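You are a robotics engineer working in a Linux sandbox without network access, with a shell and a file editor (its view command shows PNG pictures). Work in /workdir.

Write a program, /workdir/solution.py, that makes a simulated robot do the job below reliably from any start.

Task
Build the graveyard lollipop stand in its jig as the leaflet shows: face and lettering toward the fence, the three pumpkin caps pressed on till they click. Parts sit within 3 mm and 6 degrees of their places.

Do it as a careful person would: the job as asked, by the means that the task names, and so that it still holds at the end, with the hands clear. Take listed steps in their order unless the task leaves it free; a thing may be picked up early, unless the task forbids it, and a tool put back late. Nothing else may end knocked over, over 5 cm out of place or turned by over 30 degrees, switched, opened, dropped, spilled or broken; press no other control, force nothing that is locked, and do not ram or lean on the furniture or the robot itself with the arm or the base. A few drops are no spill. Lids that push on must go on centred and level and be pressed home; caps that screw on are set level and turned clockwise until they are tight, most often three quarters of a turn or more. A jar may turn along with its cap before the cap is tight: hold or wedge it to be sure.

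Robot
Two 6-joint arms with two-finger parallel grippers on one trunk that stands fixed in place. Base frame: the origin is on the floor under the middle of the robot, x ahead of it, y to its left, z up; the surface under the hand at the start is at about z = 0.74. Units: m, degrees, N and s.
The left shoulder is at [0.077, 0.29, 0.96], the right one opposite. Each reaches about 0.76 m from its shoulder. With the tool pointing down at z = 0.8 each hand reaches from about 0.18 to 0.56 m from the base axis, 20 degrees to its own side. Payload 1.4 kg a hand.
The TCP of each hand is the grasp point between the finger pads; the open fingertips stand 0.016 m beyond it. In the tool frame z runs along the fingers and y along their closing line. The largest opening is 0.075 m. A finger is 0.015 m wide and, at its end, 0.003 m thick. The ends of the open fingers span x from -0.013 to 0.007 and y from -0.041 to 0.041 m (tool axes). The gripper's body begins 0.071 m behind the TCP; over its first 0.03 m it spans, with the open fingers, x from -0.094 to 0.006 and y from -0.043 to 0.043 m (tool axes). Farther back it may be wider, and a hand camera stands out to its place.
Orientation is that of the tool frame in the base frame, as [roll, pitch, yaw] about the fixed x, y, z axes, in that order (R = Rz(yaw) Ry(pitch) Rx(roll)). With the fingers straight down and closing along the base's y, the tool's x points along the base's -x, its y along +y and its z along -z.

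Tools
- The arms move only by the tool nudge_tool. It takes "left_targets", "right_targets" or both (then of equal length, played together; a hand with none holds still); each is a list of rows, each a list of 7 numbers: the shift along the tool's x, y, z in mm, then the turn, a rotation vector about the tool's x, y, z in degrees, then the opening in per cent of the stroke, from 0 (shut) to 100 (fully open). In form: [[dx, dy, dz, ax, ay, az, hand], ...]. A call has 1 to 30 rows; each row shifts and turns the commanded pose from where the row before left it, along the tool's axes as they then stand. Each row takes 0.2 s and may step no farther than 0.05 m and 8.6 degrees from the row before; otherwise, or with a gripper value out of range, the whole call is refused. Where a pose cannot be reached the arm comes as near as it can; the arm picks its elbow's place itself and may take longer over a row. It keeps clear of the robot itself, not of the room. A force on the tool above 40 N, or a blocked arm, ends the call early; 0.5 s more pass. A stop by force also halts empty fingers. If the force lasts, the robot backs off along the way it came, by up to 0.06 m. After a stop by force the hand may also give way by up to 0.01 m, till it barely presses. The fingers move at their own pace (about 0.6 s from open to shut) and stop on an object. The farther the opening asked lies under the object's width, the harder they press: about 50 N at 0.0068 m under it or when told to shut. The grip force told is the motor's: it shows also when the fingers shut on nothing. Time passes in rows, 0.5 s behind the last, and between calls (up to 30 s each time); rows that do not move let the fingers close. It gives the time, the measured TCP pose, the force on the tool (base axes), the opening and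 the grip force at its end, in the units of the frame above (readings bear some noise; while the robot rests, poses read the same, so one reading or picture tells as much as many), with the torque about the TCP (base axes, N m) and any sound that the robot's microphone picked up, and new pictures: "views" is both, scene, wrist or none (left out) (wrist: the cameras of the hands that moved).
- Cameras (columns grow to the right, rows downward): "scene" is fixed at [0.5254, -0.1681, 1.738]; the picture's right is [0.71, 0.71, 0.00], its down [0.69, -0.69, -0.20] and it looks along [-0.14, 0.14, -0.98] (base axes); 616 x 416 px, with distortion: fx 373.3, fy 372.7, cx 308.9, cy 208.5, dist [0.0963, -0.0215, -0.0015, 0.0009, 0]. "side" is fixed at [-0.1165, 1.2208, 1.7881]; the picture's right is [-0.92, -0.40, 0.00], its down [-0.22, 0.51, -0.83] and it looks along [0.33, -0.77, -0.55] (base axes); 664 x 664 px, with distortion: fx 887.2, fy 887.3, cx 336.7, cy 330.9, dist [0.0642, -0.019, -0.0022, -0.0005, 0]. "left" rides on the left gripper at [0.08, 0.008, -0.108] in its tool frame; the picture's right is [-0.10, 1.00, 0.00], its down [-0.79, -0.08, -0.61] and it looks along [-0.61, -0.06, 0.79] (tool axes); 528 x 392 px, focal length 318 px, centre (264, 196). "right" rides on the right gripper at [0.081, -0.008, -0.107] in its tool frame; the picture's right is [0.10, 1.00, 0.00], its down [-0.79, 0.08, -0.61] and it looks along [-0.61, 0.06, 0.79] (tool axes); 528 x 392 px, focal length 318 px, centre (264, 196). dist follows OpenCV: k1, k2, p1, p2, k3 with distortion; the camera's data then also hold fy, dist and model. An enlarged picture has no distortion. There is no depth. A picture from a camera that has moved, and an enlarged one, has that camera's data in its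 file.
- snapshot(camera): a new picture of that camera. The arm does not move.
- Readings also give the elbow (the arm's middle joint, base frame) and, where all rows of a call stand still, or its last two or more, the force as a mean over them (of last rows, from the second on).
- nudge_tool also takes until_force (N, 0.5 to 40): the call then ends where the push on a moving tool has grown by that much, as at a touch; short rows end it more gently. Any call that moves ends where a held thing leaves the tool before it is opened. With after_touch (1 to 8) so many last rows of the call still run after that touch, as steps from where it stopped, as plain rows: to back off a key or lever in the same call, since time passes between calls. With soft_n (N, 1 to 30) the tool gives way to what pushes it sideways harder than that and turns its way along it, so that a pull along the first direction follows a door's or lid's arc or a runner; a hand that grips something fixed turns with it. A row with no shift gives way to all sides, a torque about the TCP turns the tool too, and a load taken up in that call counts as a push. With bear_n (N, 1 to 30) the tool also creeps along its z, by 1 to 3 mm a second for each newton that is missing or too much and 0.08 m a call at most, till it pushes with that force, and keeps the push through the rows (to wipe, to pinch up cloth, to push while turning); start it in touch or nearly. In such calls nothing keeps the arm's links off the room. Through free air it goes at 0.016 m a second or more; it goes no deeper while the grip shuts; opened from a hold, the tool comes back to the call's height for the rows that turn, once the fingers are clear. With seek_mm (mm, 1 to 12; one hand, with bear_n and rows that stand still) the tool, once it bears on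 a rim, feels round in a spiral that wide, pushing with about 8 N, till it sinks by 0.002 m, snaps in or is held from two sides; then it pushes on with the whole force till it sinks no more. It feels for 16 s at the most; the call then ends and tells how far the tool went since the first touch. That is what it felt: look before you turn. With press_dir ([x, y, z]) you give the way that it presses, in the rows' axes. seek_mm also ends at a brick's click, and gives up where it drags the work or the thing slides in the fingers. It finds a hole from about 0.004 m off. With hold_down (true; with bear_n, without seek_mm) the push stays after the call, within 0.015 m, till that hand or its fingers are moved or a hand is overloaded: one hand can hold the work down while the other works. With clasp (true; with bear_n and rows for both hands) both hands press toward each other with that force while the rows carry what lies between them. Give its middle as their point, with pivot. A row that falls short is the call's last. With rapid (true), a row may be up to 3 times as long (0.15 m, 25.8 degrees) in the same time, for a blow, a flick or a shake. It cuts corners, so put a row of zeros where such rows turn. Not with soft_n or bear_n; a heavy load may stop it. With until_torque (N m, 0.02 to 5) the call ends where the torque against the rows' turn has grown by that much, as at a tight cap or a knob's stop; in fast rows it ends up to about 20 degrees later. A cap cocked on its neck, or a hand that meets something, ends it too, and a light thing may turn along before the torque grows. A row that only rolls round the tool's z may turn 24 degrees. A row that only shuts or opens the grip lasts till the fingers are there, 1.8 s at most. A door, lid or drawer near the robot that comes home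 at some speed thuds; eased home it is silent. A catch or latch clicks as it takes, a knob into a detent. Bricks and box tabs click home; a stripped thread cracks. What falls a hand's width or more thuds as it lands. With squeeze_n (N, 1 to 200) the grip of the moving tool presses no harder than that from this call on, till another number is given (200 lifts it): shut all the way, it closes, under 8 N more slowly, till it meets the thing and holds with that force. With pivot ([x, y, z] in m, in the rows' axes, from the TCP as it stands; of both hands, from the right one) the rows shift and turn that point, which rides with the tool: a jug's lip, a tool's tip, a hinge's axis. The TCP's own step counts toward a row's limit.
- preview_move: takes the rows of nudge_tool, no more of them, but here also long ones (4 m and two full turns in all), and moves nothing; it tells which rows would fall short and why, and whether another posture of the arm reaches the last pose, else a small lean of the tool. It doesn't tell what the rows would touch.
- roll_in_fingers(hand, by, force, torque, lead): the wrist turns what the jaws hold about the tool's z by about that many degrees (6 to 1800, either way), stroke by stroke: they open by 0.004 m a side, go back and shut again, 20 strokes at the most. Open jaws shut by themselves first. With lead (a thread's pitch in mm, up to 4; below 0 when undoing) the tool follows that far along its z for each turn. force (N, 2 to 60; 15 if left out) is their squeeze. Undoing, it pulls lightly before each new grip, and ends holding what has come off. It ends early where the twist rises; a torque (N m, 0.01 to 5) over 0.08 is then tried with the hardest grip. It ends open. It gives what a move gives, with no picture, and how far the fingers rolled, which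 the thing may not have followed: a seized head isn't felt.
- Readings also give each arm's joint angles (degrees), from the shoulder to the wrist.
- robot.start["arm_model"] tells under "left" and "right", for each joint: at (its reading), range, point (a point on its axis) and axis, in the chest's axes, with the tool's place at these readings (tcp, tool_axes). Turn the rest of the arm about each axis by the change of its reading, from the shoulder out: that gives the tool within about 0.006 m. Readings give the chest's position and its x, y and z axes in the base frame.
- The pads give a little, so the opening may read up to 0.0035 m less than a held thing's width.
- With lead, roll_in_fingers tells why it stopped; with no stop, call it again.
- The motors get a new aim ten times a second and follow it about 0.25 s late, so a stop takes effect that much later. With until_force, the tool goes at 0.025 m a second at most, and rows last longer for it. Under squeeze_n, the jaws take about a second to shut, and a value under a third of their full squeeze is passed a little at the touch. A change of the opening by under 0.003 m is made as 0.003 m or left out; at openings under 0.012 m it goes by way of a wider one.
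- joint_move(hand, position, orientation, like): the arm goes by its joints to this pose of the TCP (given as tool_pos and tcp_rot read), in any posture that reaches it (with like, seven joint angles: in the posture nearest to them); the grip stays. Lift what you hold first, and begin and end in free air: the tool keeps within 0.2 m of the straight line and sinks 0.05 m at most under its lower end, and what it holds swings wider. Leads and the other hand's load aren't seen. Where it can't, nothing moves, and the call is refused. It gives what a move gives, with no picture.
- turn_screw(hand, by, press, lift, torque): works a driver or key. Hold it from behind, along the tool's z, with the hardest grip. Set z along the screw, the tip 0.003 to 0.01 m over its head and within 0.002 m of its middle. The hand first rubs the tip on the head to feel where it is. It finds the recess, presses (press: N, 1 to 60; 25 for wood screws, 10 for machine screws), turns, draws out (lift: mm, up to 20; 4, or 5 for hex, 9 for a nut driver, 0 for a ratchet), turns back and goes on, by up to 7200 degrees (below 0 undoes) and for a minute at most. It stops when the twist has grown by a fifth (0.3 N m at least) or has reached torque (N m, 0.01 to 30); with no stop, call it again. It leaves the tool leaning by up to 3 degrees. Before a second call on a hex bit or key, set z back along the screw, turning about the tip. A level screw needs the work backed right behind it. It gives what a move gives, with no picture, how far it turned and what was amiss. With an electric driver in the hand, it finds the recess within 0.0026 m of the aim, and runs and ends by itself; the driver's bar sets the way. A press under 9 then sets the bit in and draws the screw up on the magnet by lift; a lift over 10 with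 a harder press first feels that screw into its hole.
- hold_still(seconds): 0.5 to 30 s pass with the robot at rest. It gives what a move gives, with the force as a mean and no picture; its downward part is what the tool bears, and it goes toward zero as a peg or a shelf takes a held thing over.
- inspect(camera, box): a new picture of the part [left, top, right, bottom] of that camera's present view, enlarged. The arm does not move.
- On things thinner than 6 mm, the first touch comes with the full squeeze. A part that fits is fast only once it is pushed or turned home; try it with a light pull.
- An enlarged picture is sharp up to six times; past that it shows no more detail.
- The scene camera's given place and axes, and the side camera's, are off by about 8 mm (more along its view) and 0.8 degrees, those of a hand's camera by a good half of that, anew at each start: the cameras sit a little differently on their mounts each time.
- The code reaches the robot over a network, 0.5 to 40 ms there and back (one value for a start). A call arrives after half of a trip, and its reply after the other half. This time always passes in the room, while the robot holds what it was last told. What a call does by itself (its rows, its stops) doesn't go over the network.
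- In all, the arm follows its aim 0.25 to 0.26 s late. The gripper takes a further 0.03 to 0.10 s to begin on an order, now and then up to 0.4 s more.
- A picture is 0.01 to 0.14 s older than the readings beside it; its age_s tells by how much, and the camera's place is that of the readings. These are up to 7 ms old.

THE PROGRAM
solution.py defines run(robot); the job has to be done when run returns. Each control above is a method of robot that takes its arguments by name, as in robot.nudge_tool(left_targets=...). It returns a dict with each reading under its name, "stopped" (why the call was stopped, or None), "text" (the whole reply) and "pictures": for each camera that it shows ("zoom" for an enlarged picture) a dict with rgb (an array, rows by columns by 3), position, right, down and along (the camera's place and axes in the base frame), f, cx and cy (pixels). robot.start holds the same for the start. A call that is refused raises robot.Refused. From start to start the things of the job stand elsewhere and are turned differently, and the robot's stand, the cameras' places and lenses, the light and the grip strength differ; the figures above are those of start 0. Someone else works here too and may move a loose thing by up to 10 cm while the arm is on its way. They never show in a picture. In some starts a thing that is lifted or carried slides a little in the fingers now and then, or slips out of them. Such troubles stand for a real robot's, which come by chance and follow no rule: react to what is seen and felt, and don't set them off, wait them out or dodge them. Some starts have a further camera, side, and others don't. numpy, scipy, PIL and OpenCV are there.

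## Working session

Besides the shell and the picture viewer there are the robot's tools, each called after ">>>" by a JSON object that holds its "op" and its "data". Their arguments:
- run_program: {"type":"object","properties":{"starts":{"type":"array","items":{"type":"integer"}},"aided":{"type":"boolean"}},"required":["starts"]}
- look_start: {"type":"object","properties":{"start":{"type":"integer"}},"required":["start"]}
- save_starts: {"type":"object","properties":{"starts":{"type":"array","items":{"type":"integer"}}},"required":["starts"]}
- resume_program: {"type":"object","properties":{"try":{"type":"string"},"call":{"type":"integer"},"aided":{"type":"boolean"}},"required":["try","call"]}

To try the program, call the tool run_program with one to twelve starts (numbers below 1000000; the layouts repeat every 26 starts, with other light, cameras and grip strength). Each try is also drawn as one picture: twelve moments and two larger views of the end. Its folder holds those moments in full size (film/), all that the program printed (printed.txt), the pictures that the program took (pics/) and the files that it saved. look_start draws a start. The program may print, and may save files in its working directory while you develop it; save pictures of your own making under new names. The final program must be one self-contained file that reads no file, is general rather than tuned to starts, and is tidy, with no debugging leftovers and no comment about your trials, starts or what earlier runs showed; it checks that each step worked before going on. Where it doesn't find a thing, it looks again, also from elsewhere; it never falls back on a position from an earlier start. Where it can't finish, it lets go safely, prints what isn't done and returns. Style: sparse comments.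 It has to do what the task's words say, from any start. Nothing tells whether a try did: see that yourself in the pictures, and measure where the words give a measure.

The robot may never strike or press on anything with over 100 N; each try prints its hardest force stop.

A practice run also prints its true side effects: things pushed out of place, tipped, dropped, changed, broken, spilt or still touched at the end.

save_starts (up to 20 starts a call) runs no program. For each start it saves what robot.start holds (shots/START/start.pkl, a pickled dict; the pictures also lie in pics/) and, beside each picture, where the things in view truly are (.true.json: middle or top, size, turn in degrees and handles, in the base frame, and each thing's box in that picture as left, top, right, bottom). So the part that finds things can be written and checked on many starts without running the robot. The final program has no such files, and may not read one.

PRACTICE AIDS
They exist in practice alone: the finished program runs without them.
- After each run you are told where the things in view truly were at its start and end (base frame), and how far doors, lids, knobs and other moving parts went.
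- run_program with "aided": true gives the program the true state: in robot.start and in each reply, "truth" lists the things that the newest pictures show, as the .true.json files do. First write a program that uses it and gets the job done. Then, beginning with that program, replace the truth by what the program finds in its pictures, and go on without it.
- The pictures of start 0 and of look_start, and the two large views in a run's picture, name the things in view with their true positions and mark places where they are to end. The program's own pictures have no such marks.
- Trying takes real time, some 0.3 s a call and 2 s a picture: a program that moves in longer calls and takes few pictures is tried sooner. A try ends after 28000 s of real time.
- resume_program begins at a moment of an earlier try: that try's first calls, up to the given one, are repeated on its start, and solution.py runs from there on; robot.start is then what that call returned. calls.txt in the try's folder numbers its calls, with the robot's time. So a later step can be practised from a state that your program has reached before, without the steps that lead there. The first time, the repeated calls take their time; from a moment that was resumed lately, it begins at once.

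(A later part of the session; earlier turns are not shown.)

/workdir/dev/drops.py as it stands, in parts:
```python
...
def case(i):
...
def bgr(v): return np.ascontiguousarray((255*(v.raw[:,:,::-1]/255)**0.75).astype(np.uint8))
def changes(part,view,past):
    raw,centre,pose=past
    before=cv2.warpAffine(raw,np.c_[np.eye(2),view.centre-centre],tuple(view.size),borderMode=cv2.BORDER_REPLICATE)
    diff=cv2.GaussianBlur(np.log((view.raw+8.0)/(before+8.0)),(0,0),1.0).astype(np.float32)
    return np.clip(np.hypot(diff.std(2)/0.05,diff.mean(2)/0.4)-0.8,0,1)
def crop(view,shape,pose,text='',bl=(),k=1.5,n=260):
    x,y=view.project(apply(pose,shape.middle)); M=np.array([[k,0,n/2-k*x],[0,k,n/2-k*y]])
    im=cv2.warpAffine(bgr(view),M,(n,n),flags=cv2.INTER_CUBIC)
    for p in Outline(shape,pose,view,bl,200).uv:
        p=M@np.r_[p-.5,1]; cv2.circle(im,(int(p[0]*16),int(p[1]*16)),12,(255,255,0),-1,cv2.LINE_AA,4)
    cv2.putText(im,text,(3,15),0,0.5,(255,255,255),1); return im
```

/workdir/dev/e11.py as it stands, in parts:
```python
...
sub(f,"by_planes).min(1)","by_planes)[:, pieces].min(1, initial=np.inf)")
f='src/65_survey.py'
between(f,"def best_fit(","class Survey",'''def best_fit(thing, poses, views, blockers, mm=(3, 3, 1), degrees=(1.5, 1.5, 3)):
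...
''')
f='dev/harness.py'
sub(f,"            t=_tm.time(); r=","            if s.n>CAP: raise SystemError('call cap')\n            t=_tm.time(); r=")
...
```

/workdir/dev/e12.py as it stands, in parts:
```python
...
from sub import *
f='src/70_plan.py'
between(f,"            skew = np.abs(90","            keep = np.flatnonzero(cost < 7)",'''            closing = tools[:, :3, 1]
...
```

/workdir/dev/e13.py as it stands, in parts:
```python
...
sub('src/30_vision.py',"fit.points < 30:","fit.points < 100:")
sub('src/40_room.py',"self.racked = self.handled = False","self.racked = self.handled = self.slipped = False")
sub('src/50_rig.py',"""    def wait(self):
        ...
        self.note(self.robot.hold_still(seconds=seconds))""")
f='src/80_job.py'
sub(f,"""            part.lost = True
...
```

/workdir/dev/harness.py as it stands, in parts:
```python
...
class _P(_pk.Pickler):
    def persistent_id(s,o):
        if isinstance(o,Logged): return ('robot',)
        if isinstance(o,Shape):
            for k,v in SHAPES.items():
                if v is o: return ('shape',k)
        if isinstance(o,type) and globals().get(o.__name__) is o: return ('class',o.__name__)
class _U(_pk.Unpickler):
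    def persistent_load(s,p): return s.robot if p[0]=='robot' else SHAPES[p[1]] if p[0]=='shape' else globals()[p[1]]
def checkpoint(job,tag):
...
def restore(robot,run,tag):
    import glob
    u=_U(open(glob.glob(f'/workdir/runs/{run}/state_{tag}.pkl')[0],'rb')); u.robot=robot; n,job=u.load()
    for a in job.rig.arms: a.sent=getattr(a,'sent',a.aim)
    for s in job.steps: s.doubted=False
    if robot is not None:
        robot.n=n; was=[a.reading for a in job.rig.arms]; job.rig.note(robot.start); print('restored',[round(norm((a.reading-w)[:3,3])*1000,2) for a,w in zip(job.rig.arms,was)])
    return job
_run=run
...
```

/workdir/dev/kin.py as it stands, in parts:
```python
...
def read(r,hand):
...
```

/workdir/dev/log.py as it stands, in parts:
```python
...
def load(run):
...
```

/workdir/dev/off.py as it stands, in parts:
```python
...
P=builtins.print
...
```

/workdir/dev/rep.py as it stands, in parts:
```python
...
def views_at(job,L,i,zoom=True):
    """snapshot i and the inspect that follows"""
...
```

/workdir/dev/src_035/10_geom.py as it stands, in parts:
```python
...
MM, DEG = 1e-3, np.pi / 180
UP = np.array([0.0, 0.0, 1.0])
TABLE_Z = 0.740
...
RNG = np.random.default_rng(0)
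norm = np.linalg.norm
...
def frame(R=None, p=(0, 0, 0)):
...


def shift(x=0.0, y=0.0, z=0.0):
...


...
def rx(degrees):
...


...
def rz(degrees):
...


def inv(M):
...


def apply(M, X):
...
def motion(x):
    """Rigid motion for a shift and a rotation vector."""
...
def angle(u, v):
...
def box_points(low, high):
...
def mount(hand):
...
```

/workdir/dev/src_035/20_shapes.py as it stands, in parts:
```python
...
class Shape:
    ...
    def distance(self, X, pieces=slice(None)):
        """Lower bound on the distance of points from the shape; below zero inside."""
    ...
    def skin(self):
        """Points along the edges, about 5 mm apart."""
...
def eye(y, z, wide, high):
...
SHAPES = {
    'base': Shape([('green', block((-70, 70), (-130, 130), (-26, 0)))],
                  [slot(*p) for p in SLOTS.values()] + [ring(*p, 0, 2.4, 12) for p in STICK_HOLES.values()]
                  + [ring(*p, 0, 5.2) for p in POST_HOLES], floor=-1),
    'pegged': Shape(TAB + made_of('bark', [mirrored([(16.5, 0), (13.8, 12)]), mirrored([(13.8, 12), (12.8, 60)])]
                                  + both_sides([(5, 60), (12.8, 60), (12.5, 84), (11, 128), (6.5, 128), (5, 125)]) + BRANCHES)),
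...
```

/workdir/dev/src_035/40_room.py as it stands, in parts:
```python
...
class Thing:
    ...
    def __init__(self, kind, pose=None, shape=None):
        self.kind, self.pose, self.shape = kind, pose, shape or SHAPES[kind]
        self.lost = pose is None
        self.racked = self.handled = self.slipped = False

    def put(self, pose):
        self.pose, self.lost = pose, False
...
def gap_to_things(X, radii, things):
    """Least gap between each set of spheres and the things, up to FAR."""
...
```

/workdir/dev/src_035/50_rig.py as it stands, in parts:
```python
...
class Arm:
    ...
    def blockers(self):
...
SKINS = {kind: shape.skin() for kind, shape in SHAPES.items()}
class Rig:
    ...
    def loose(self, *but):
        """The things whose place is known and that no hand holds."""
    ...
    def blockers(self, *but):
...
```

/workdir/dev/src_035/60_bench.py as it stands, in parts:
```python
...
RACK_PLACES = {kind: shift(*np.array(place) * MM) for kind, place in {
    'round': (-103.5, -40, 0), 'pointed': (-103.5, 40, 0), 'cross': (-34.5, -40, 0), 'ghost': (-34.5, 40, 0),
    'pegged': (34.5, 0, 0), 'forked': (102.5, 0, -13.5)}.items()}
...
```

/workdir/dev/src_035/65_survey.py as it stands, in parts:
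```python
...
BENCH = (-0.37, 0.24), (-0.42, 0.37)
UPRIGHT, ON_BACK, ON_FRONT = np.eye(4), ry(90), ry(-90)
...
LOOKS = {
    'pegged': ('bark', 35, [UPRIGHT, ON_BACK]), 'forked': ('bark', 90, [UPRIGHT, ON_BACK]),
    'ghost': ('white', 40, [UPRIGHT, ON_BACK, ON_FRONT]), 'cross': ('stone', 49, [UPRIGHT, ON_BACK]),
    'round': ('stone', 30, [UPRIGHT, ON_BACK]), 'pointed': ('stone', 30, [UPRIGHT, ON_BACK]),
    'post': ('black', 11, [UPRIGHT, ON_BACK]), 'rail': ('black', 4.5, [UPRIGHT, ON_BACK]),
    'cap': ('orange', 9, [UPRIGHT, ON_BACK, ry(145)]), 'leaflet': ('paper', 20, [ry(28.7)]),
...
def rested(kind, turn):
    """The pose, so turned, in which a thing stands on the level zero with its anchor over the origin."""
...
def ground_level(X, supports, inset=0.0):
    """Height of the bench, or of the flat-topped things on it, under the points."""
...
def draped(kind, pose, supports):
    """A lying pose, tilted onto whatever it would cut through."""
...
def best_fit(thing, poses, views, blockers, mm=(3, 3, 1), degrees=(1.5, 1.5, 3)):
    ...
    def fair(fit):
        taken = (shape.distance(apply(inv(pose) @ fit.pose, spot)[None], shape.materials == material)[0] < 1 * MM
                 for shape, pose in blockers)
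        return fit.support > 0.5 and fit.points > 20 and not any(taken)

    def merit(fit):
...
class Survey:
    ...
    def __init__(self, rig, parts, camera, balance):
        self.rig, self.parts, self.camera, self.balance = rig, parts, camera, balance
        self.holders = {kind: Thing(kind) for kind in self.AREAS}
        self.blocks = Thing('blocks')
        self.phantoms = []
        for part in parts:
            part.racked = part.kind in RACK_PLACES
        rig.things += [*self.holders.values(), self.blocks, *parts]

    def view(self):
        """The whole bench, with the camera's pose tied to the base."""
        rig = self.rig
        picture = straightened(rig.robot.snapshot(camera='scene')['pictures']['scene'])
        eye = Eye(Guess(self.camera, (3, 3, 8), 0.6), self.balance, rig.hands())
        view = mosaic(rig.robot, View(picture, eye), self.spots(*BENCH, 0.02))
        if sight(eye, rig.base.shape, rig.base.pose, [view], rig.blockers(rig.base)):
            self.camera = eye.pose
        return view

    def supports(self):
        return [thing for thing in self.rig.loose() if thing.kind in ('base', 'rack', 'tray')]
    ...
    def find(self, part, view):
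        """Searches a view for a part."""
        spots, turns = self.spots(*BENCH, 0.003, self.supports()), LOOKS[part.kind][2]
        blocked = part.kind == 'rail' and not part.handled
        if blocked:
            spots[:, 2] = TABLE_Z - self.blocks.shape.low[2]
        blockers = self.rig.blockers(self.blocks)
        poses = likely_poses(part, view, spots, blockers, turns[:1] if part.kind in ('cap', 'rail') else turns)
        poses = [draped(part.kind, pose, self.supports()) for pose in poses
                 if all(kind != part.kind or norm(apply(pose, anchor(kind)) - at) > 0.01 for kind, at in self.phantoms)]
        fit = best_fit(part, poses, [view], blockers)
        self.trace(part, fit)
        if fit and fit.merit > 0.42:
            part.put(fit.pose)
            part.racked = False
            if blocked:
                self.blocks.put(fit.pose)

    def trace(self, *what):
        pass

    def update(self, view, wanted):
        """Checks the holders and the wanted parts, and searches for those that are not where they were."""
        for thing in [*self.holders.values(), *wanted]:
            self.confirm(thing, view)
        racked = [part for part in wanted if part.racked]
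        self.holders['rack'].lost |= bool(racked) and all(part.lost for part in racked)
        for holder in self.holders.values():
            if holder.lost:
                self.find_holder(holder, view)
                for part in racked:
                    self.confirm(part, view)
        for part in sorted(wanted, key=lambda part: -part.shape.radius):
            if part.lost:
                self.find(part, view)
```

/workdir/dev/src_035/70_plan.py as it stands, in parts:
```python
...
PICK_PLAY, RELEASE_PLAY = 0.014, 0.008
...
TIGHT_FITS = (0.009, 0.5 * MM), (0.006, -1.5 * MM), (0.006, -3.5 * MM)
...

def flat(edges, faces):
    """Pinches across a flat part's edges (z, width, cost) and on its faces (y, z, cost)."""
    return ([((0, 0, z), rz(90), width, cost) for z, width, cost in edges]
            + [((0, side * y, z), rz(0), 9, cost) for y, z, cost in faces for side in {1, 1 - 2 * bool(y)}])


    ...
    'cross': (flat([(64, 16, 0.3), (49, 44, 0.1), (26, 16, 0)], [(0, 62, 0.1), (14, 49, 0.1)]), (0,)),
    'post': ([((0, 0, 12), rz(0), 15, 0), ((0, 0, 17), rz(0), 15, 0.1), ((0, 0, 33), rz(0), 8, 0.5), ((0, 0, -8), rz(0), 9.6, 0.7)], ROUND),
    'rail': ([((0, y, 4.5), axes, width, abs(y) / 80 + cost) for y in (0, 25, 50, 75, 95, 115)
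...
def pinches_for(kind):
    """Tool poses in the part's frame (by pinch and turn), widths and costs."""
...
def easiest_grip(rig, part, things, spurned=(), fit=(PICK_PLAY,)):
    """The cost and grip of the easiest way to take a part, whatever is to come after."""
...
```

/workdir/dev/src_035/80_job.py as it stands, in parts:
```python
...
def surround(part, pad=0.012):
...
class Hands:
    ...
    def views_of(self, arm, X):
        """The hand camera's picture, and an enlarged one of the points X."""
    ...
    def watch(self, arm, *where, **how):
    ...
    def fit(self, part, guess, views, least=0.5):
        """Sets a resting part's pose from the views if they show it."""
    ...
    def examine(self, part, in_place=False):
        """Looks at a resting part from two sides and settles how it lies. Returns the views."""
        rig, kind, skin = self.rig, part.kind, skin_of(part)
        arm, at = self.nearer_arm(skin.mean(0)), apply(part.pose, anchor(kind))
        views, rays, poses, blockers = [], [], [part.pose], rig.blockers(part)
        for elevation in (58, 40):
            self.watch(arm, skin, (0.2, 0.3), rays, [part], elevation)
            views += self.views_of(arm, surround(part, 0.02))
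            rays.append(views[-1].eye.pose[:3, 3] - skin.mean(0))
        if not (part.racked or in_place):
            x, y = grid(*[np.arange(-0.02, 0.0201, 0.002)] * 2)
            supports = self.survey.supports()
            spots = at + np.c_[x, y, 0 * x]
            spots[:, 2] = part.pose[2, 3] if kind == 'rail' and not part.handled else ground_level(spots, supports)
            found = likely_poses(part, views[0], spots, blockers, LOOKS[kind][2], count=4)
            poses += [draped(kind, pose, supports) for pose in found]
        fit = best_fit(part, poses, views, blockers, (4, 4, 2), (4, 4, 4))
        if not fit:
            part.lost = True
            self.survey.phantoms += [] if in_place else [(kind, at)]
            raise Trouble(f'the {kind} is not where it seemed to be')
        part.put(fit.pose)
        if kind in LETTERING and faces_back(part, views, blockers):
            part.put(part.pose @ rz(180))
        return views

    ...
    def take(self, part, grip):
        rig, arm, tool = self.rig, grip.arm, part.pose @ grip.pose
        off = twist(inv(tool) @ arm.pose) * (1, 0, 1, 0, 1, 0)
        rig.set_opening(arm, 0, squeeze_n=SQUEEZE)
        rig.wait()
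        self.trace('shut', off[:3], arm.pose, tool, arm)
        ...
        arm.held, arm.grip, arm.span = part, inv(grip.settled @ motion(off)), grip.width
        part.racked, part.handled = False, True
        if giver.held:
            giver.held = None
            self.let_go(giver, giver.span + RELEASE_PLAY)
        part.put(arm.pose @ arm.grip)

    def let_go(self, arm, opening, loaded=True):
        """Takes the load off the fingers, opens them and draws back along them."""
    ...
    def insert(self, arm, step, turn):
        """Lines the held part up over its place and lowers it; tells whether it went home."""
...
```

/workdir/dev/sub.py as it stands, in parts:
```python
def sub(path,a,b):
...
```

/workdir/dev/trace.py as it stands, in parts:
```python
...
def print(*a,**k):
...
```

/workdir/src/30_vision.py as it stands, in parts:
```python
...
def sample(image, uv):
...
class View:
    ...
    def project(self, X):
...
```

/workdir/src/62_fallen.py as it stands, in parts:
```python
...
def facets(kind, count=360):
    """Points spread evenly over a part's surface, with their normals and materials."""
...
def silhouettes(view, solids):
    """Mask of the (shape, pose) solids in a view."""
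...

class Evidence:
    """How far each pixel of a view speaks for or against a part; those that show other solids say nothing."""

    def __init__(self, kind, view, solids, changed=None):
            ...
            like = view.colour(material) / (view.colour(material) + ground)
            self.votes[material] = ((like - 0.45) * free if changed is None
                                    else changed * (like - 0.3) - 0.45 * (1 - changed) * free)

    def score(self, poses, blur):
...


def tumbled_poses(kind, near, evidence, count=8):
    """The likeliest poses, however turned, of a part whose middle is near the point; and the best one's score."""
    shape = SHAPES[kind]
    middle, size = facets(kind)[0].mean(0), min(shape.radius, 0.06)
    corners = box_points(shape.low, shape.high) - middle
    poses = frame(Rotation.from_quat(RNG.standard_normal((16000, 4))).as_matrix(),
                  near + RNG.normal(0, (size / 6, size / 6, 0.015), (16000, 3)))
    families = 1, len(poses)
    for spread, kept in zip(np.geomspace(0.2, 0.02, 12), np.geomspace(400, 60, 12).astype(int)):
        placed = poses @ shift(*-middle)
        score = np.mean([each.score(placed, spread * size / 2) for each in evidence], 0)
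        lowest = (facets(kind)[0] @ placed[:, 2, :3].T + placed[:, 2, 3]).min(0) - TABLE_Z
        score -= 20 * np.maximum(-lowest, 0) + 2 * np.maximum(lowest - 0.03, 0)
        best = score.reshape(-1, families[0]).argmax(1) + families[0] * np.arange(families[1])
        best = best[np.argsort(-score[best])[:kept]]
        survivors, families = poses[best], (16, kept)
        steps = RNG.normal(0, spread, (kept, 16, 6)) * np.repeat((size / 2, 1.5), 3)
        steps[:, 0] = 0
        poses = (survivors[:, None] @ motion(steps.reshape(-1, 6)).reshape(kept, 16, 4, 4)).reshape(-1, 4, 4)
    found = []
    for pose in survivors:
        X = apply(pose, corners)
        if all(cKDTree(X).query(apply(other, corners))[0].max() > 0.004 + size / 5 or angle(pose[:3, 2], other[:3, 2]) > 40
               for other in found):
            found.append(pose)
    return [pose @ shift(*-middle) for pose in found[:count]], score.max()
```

View /tmp/s.png

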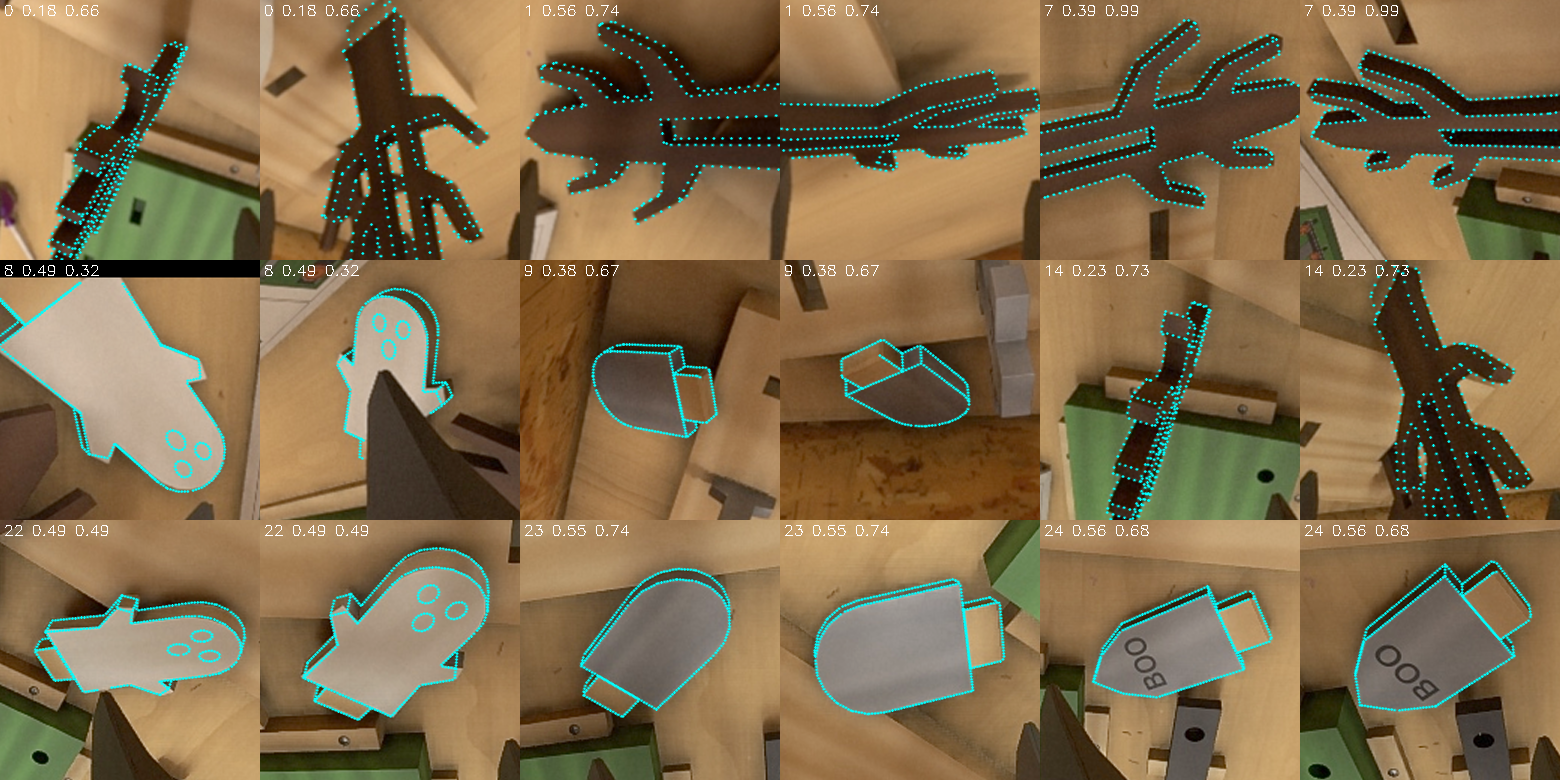

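```bash
cd /workdir && python3 - <<'EOF'
import sys; sys.path.insert(0,'dev')
from sub import sub
sub('src/62_fallen.py','''class Evidence:
''','''def changes(view, raw, centre):
    """How surely each pixel of a view differs, by more than a shadow, from an earlier picture."""
    before = cv2.warpAffine(raw, np.c_[np.eye(2), view.centre - centre], tuple(view.size), borderMode=cv2.BORDER_REPLICATE)
    change = cv2.GaussianBlur(np.log((view.raw + 8.0) / (before + 8.0)), (0, 0), 1.0).astype(np.float32)
    return np.clip(np.hypot(change.std(2) / 0.05, change.mean(2) / 0.4) - 0.8, 0, 1)


class Evidence:
''')
sub('src/62_fallen.py','''            self.votes[material] = ((like - 0.45) * free if changed is None
                                    else changed * (like - 0.3) - 0.45 * (1 - changed) * free)
''','''            self.votes[material] = free * (like - 0.45 if changed is None else changed * (like + 0.15) - 0.45)
''')
sub('src/62_fallen.py','''def tumbled_poses(kind, near, evidence, count=8):
    """The likeliest poses, however turned, of a part whose middle is near the point; and the best one's score."""
    shape = SHAPES[kind]
    middle, size = facets(kind)[0].mean(0), min(shape.radius, 0.06)
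    corners = box_points(shape.low, shape.high) - middle
    poses = frame(Rotation.from_quat(RNG.standard_normal((16000, 4))).as_matrix(),
                  near + RNG.normal(0, (size / 6, size / 6, 0.015), (16000, 3)))
    families = 1, len(poses)
    for spread, kept in zip(np.geomspace(0.2, 0.02, 12), np.geomspace(400, 60, 12).astype(int)):
        placed = poses @ shift(*-middle)
        score = np.mean([each.score(placed, spread * size / 2) for each in evidence], 0)
        lowest = (facets(kind)[0] @ placed[:, 2, :3].T + placed[:, 2, 3]).min(0) - TABLE_Z
        score -= 20 * np.maximum(-lowest, 0) + 2 * np.maximum(lowest - 0.03, 0)
        best = score.reshape(-1, families[0]).argmax(1) + families[0] * np.arange(families[1])
        best = best[np.argsort(-score[best])[:kept]]
        survivors, families = poses[best], (16, kept)
        steps = RNG.normal(0, spread, (kept, 16, 6)) * np.repeat((size / 2, 1.5), 3)
        steps[:, 0] = 0
        poses = (survivors[:, None] @ motion(steps.reshape(-1, 6)).reshape(kept, 16, 4, 4)).reshape(-1, 4, 4)
    found = []
    for pose in survivors:
        X = apply(pose, corners)
        if all(cKDTree(X).query(apply(other, corners))[0].max() > 0.004 + size / 5 or angle(pose[:3, 2], other[:3, 2]) > 40
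               for other in found):
            found.append(pose)
    return [pose @ shift(*-middle) for pose in found[:count]], score.max()
''','''def tumbled_poses(kind, near, evidence, count=10):
    """The likeliest poses, however turned, of a part whose middle is near the point; and the best one's score."""
    radius, X = SHAPES[kind].radius, facets(kind)[0]
    size, middle = min(radius, 0.06), frame(None, X.mean(0))
    turns = Rotation.from_quat(RNG.standard_normal((16000, 4))).as_matrix()
    families = frame(turns, RNG.normal(near, (radius / 6, radius / 6, 0.02), (len(turns), 3)))[:, None] @ inv(middle)
    for spread, kept in zip(np.geomspace(0.2, 0.02, 12), np.geomspace(600, 150, 12).astype(int)):
        poses = families.reshape(-1, 4, 4)
        lowest = (X @ poses[:, 2, :3].T + poses[:, 2, 3]).min(0) - TABLE_Z
        scores = (np.mean([each.score(poses, spread * size / 2) for each in evidence], 0)
                  - 20 * np.maximum(-lowest, 0) - np.maximum(lowest - 0.03, 0)).reshape(len(families), -1)
        best = np.argsort(-scores.max(1))[:kept]
        poses = families[best, scores[best].argmax(1)]
        steps = RNG.normal(0, spread, (kept * 16, 6)) * np.repeat((size / 2, 1.5), 3)
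        steps[::16] = 0
        families = poses[:, None] @ middle @ motion(steps).reshape(kept, 16, 4, 4) @ inv(middle)
    found = []
    for pose in poses:
        if all(np.percentile(cKDTree(apply(pose, X)).query(apply(other, X))[0], 95) > 0.002 + size / 10
               or angle(pose[:3, 2], other[:3, 2]) > 40 for other in found):
            found.append(pose)
    return found[:count], scores.max()
''')
sub('src/65_survey.py','''        taken = (shape.distance(apply(inv(pose) @ fit.pose, spot)[None], shape.materials == material)[0] < 1 * MM
                 for shape, pose in blockers)
        return fit.support > 0.5 and fit.points > 20 and not any(taken)
''','''        X = np.vstack([spot, facets(thing.kind)[0]])
        taken = (shape.distance(apply(inv(pose) @ fit.pose, X), shape.materials == material) < 1 * MM for shape, pose in blockers)
        return fit.support > 0.5 and fit.points > 20 and not any(inside[0] or inside.mean() > 0.3 for inside in taken)
''')
sub('src/65_survey.py','''        self.phantoms = []
''','''        self.phantoms, self.latest = [], None
''')
sub('src/65_survey.py','''            self.camera = eye.pose
        return view
''','''            self.camera = eye.pose
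        self.latest = view.raw, view.centre
        return view
''')
sub('src/65_survey.py','''    def trace(self, *what):
''','''    def solids(self, but):
        return [(part.shape, part.pose) for part in self.parts if not part.lost and part is not but]

    def find_fallen(self, part, view):
        """Searches for a part where the scene has changed since it was taken up."""
        picture, pose = part.past
        changed = np.maximum(changes(view, *picture), silhouettes(view, [(part.shape, pose)]))
        evidence = Evidence(part.kind, view, self.solids(part), changed)
        spots = self.spots(*BENCH, 0.004) + 0.025 * UP
        votes = np.maximum(evidence.votes[LOOKS[part.kind][0]], 0)
        votes = cv2.GaussianBlur(votes, (0, 0), 0.4 * part.shape.radius * view.f / norm(view.eye.pose[:3, 3] - spots[0]))
        votes = sample(votes, view.project(spots)[:, None])[:, 0]
        for kind, at in self.phantoms:
            votes[(kind == part.kind) & (norm(spots - at, axis=1) < 0.05)] /= 2
        poses, score = tumbled_poses(part.kind, spots[votes.argmax()], [evidence], 1)
        print('    fallen', part.kind, round(score, 2))  # dev
        if score > 0.06:
            part.put(poses[0])
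            part.evidence = evidence

    def trace(self, *what):
''')
sub('src/65_survey.py','''            if part.lost:
                self.find(part, view)
''','''            if part.lost and part.past:
                self.find_fallen(part, view)
            if part.lost:
                self.find(part, view)
''')
sub('src/65_survey.py','''            part.racked = False
            if blocked:''','''            part.racked, part.evidence = False, None
            if blocked:''')
sub('src/40_room.py','''        self.racked = self.handled = self.slipped = False
''','''        self.racked = self.handled = self.slipped = False
        self.past = self.evidence = None
''')
sub('src/80_job.py','''        views, rays, poses, blockers = [], [], [part.pose], rig.blockers(part)
        for elevation in (58, 40):
            self.watch(arm, skin, (0.2, 0.3), rays, [part], elevation)
            views += self.views_of(arm, surround(part, 0.02))
            rays.append(views[-1].eye.pose[:3, 3] - skin.mean(0))
''','''        views, wide, poses, blockers = [], [], [part.pose], rig.blockers(part)
        for elevation in (58, 40):
            self.watch(arm, skin, (0.2, 0.3), [view.eye.pose[:3, 3] - skin.mean(0) for view in wide], [part], elevation)
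            new = self.views_of(arm, surround(part, 0.035 if part.evidence else 0.02))
            views, wide = views + new, wide + new[:1]
        if part.evidence:
            evidence = [Evidence(kind, view, self.survey.solids(part)) for view in wide]
            found = tumbled_poses(kind, apply(part.pose, facets(kind)[0].mean(0)), [part.evidence, *evidence])[0]
            poses += found + [pose @ rz(180) for pose in found if kind == 'ghost']
''')
sub('src/80_job.py','''        part.racked, part.handled = False, True
        if giver.held:
            giver.held = None
            self.let_go(giver, giver.span + RELEASE_PLAY)
''','''        part.racked, part.handled, part.evidence = False, True, None
        if giver.held:
            giver.held = None
            self.let_go(giver, giver.span + RELEASE_PLAY)
        else:
            part.past = self.survey.latest, part.pose
''')
sub('dev/harness.py','''        if isinstance(o,Logged): return ('robot',)
''','''        if isinstance(o,Logged): return ('robot',)
        if isinstance(o,Evidence): return ('none',)
        if isinstance(o,np.ndarray) and o.dtype==np.uint8 and o.ndim==3: return ('jpg',cv2.imencode('.jpg',o,[cv2.IMWRITE_JPEG_QUALITY,93])[1].tobytes())
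''')
sub('dev/harness.py',"def persistent_load(s,p): return s.robot if","def persistent_load(s,p): return None if p[0]=='none' else cv2.imdecode(np.frombuffer(p[1],np.uint8),1) if p[0]=='jpg' else s.robot if")
sub('dev/harness.py',"    for s in job.steps: s.doubted=False\n","    for s in job.steps: s.doubted=False\n    for t in job.rig.things: t.past=getattr(t,'past',None); t.evidence=None\n    job.survey.latest=getattr(job.survey,'latest',None)\n")
EOF
python3 - <<'EOF'
import re
s=open('/workdir/dev/drops.py').read()
a=s.index('def changes('); b=s.index('def crop(')
open('/workdir/dev/drops.py','w').write(s[:a]+s[b:])
EOF
./build.sh dev/trace.py dev/harness.py && cat > /tmp/d7.py <<'EOF'
exec(open('/workdir/dev/drops.py').read())
I=[]; R=pickle.load(open('/workdir/dev/drop_poses2.pkl','rb')); H=pickle.load(open('/workdir/dev/drop_hands.pkl','rb'))
for i in range(len(D)):
    job,step,va,vb=case(i); part=step.part; t=time.time(); S=job.survey; S.phantoms=[]
    part.past=(va.raw,va.centre),S.holders['rack'].pose@RACK_PLACES[part.kind]; part.lost=True
    S.find_fallen(part,vb); out=''
    if i in H and not part.lost:
        ev=[part.evidence]; V=[]
        for L in H[i]:
            arm,v=views_at(job,L,1); V+=v; ev.append(Evidence(part.kind,v[0],S.solids(part)))
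        poses,sc=tumbled_poses(part.kind,apply(part.pose,facets(part.kind)[0].mean(0)),ev)
        out=[int(norm(apply(p,(0,0,.06))-apply(R[i],(0,0,.06)))*1000+norm(p[:3,3]-R[i][:3,3])*1000) for p in poses]
    P(i,part.kind,part.lost,((apply(part.pose,part.shape.middle)-apply(R[i],part.shape.middle))*1000).round(),out,round(time.time()-t))
EOF
python3 /tmp/d7.py; grep fallen /tmp/trace.txt | awk '{printf "%s ",$3}'
```

```text
2937 solution.py
0 pegged False [ -5. -36. -49.] [122, 4, 119, 120, 120, 119, 119, 119, 122, 24] 10
1 forked False [-2.  2.  7.] [6, 10, 15, 4, 10, 22, 46, 21] 8
2 ghost False [ -1.   1. -21.]  3
3 round False [  1.  10. -15.]  2
4 pointed False [ 4. -6. 18.]  3
5 cross False [-421. -462.   -7.]  4
6 pegged False [-2. -1.  6.]  3
7 forked False [ 1. -3. -9.] [3, 4, 6, 4, 13, 12, 8, 14] 9
8 ghost False [-5. -2.  8.] [8, 15, 11, 22, 120, 26] 8
9 round False [-2.  0. -2.] [2, 9] 8
10 pointed False [  4.   1. -20.]  3
11 cross False [-2. -1.  6.]  2
12 pegged False [2. 6. 1.]  3
13 forked False [-4. -2. 12.]  4
14 pegged False [  2.   8. -32.] [2, 132, 129, 122, 133, 127, 119, 145, 15, 153] 8
15 forked False [-1. -5.  2.]  3
16 pegged False [-4.  2.  7.]  2
17 ghost False [  6.  -3. -16.]  2
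18 round False [ 2. -1. -3.]  3
19 pointed False [ 3. -1. -5.]  2
20 cross False [-10.   6.  14.]  2
21 pegged False [-5. -3.  4.]  3
22 ghost False [ 0. -3. -0.] [120, 120, 7] 7
23 round False [-1.  4.  5.] [1, 11, 7, 7] 9
24 pointed False [-1.  2.  4.] [4, 115, 13, 10] 9
25 cross False [  2. -20.  -4.]  3
0.3 0.69 0.69 0.2 0.17 0.64 0.34 0.42 0.73 0.64 0.58 0.3 0.42 0.4 0.27 0.36 0.57 0.25 0.69 0.27 0.72 0.6 0.8 0.7 0.66 0.33 
```

```bash
cd /workdir && cat > /tmp/g1.py <<'EOF'
exec(open('/workdir/dev/drops.py').read())
rng=np.random.default_rng(1); C=[]
for run in ('032_start27','032_start28','032_start3','032_start30','032_start33','032_start11'):
    for k in (0,1,5,6,7,8):
        job=restore(None,run,k); step=job.steps[k]; part=[p for p in job.survey.parts if p.kind==step.kind][0]; rig=job.rig
        a,b=part.pose[:3,3],(rig.base.pose@step.at)[:3,3]; n=0
        jig=[t for t in rig.things if t.kind=='zone'][:2]
        while n<3:
            at=a+(b-a)*rng.uniform(0,1)+rng.normal(0,0.05,3); sup=job.survey.supports(); at[2]=ground_level(at[None],sup)[0]
            pose=draped(part.kind,frame(None,at)@rz(rng.uniform(0,360))@rested(part.kind,ON_BACK),sup)
            X=apply(pose,SKINS[part.kind])
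            if gap_to_things(X[None],np.zeros(len(X)),rig.loose(part))[0]<-0.003: continue
            n+=1; C.append((run,k,pose))
pickle.dump(C,open('/workdir/dev/synth.pkl','wb'))
EOF
python3 /tmp/g1.py; cat > /tmp/g2.py <<'EOF'
exec(open('/workdir/dev/drops.py').read())
C=pickle.load(open('/workdir/dev/synth.pkl','rb')); T={}
for run,k,pose in C:
    job=restore(None,run,k); step=job.steps[k]; part=[p for p in job.survey.parts if p.kind==step.kind][0]; rig=job.rig
    part.put(pose); lvl='-'
    for j,fit in enumerate([(PICK_PLAY,),*TIGHT_FITS]):
        cost,grip=easiest_grip(rig,part,rig.loose(part),(),fit)
        if np.isfinite(cost): lvl=str(j); break
    at=apply(inv(rig.base.pose)@pose,part.shape.middle)*1000
    T.setdefault(part.kind,[]).append(lvl+(f'({at[0]:.0f},{at[1]:.0f},r{norm((apply(pose,part.shape.middle)-mount("right"))[:2])*100:.0f})' if lvl=='-' else ''))
for k,v in T.items(): P(k,' '.join(v))
EOF
time python3 /tmp/g2.py
```

```text
pegged 0 0 0 0 -(35,-247,r53) 1 0 -(39,-289,r53) 1 3 2 3 1 0 0 -(-84,-268,r36) 1 0
forked 0 1 1 2 0 2 3 -(48,-287,r54) 2 -(2,-224,r54) 1 2 2 -(42,-168,r54) 2 -(133,-299,r58) 3 0
ghost -(66,-62,r52) 0 1 0 2 1 0 0 3 -(21,-83,r58) 1 2 3 0 -(91,38,r63) 1 0 1
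round 2 0 1 1 -(30,48,r58) 0 3 2 2 2 3 0 1 2 -(41,40,r59) -(-145,-177,r30) 1 1
pointed 1 2 2 0 1 1 0 0 2 3 0 2 2 1 0 -(-3,-53,r47) 3 -(84,-22,r56)
cross 1 -(8,-72,r46) 0 -(-5,10,r54) -(95,-156,r59) 1 3 1 -(42,-38,r56) -(54,-74,r61) -(14,-134,r56) -(-1,-147,r55) 1 1 1 0 0 -(25,-205,r47)
real	0m38.987s
user	0m46.991s
sys	0m1.818s
```

```bash
cd /workdir && sed -n 326,331p src/50_rig.py && python3 - <<'EOF'
import sys; sys.path.insert(0,'dev')
from sub import sub
s=open('src/70_plan.py').read()
a=s.index('def flat(edges'); b=s.index("    'post': ([((0, 0, 12)")
new='''def flat(edges, faces, spare):
    """Pinches on a flat part.

    They go across its edges (z, width, cost), onto its faces (y, z, cost) or, for want of better,
    across its edges elsewhere (y, z, direction, width).
    """
    return ([((0, 0, z), rz(90), width, cost) for z, width, cost in edges]
            + [((0, side * y, z), rz(0), 9, cost) for y, z, cost in faces for side in {1, 1 - 2 * bool(y)}]
            + [((0, side * y, z), rx(side * direction) @ rz(90), width, 1.4)
               for y, z, direction, width in spare for side in {1, 1 - 2 * bool(y)}])


ON_TAB = 0, -8, 0, 24
ON_BRANCHES = (35, 77, -28, 7), (24.5, 61.5, -60, 9.5), (25, 114, -14, 6.5)

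# Per kind: pinches (middle, frame whose x is the closing line, width, cost) and the turns that leave it the same.
PINCHES = {
    'pegged': (flat([(120, 58, 0.8), (121, 22, 0.6), (28, 27, 0.2)], [(24, 108, 0.6), (33, 72, 0.6), (0, 35, 0)],
                    [ON_TAB, *ON_BRANCHES]), (0, 180)),
    'forked': (flat([(120, 58, 0.8), (120, 18, 0.6), (73, 25, 0.6)], [(24, 108, 0.3), (33, 72, 0.3), (0, 125, 0.3), (9, 25, 0.3)],
                    [(0, 20, 0, 27), (0, 38, 0, 26.5), *ON_BRANCHES]), (0, 180)),
    'ghost': (flat([(67, 36, 0.2), (71, 36, 0.3), (15, 43, 0.3)], [(0, 75, 0.1), (11, 15, 0.1)], [ON_TAB, (8, 61.5, -45, 58.5)])
              + [((0, 0, 71), rx(-skew) @ rz(90 - skew), 37, 0.3 + skew / 40) for skew in (4, 8, 12)], (0,)),
    'round': (flat([(24, 44, 0), (33, 44, 0.2)], [(0, 48, 0.1), (12, 25, 0.1)], [ON_TAB, (0, 8, 0, 44), (5.5, 28.5, -60, 66)]), (0,)),
    'pointed': (flat([(25, 44, 0), (35, 44, 0.2)], [(0, 52, 0.1), (12, 25, 0.1)], [ON_TAB, (0, 8, 0, 44), (0, 21.5, -44, 62.3),
                                                                                   (0, 21.5, 44, 62.3)]), (0,)),
    'cross': (flat([(64, 16, 0.3), (49, 44, 0.1), (26, 16, 0)], [(0, 62, 0.1), (14, 49, 0.1)],
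                   [ON_TAB, (0, 4, 0, 36), (18, 49, 90, 14), (2, 28, -54, 68.5)]), (0,)),
'''
open('src/70_plan.py','w').write(s[:a]+new+s[b:])
EOF
./build.sh dev/trace.py dev/harness.py && cat > /tmp/g3.py <<'EOF'
exec(open('/workdir/dev/rep.py').read())
for k in ('pegged','forked','ghost','round','pointed','cross'):
    poses,w,c=pinches_for(k); P(k,len(w),{round(x*1000,1):int(((w==x)&(c>=1.4)).sum()) for x in np.unique(w[c>=1.4])})
EOF
python3 /tmp/g3.py; time python3 /tmp/g2.py
```

```text
    def set_opening(self, arm, opening, **options):
        opening = float(np.clip(opening, 0, WIDE))
        if opening != arm.opening:
            arm.opening = opening
            self.send(arm, np.array([arm.aim] * 3), **options)

2950 solution.py
pegged 1708 {np.float64(6.5): 12, np.float64(7.0): 276, np.float64(9.0): 284, np.float64(22.0): 28, np.float64(24.0): 16, np.float64(27.0): 30, np.float64(58.0): 108}
forked 2142 {np.float64(6.5): 76, np.float64(7.0): 276, np.float64(9.0): 390, np.float64(26.5): 58, np.float64(27.0): 80, np.float64(58.0): 108}
ghost 1654 {np.float64(9.0): 204, np.float64(24.0): 14, np.float64(36.0): 96, np.float64(37.0): 68, np.float64(43.0): 22, np.float64(58.5): 280}
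round 2006 {np.float64(9.0): 216, np.float64(24.0): 14, np.float64(44.0): 432, np.float64(66.0): 264}
pointed 1812 {np.float64(9.0): 216, np.float64(24.0): 14, np.float64(44.0): 432, np.float64(62.3): 76}
cross 1532 {np.float64(9.0): 210, np.float64(14.0): 140, np.float64(16.0): 26, np.float64(24.0): 14, np.float64(36.0): 222, np.float64(44.0): 72}
pegged 0 0 0 0 1 1 0 1 1 3 2 0 1 0 0 -(-84,-268,r36) 1 0
forked 0 1 1 0 0 1 1 1 0 2 1 2 0 2 0 -(133,-299,r58) 1 0
ghost -(66,-62,r52) 0 1 0 1 1 0 0 1 -(21,-83,r58) 1 2 2 0 -(91,38,r63) 1 0 1
round 1 0 1 1 2 0 1 1 2 2 3 0 1 2 -(41,40,r59) 0 1 0
pointed 1 1 1 0 1 1 0 0 2 3 0 2 1 1 0 -(-3,-53,r47) 3 -(84,-22,r56)
cross 0 -(8,-72,r46) 0 2 1 1 2 1 -(42,-38,r56) -(54,-74,r61) -(14,-134,r56) 2 1 1 1 0 0 0
real	0m47.968s
user	0m51.432s
sys	0m3.086s
```

```bash
cd /workdir && sed -i 's/^ON_TAB = 0, -8, 0, 24/ON_TAB = 0, -9.5, 0, 24/' src/70_plan.py && for s in 0 5 8 12 3 13; do echo "== $s"; grep -v "^ " runs/035_start$s/trace.txt | sed 's/[0-9]//g' | sort | uniq -c | sort -rn | head -12; done; grep -n "nowhere to put" -B12 runs/035_start*/trace.txt | grep -v "fit " | head -40 | cut -c1-170
```

```text
== 0
      7 no way to take the forked
      5 the round is not where it seemed to be
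      5 no way to take the ghost
      3 the pointed does not go in
      3 the cross is not where it was
      3 the cross is not where it seemed to be
      2 the pointed is not where it was
      2 the ghost is not where it seemed to be
      1 the round is not where it was
      1 the pointed is not where it seemed to be
      1 the pointed is not to be made out in the hand
      1 no way to take the round
== 5
      7 no way to take the round
      6 no way to take the ghost
      5 the forked does not go in
      4 the pointed is not where it was
      4 no proper hold of the cross
      3 no way to take the cross
      2 the pointed is not where it seemed to be
      2 no proper hold of the forked
      1 the ghost is not where it seemed to be
      1 no proper hold of the pointed
      1 calls  real  in calls 
      1 Not d: step  round
== 8
      5 the forked does not go in
      2 the arm fell short
      1 calls  real  in calls 
      1 Traceback r(), step) and self.check(step)
      1 Not d: step  forked
      1 AttributeError: 'NoneType' object has no attribute 'kind'
      1 
== 12
      5 the forked does not go in
      2 the forked is not where it seemed to be
      1 calls  real  in calls 
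      1 Traceback r(), step) and self.check(step)
      1 Not d: step  forked
      1 AttributeError: 'NoneType' object has no attribute 'kind'
      1 
== 3
      6 the pegged is not where it seemed to be
      5 no way to take the ghost
      5 no proper hold of the cross
      4 no way to take the round
      2 the round is not where it seemed to be
      2 the ghost is not where it seemed to be
      2 the cross is not where it seemed to be
      1 the round is not where it was
      1 the pegged is nowhere to be seen
      1 calls  real  in calls 
      1 Not d: step  round
      1 Not d: step  pegged
== 13
      7 no way to take the pointed
      5 no way to take the pegged
      3 the cross is not where it was
      3 the cross is not where it seemed to be
      2 the pegged is not where it seemed to be
      1 no way to take the cross
      1 calls  real  in calls 
      1 Not d: step  pointed
      1 Not d: step  pegged
      1 Not d: step  forked
      1 Not d: step  cross
```

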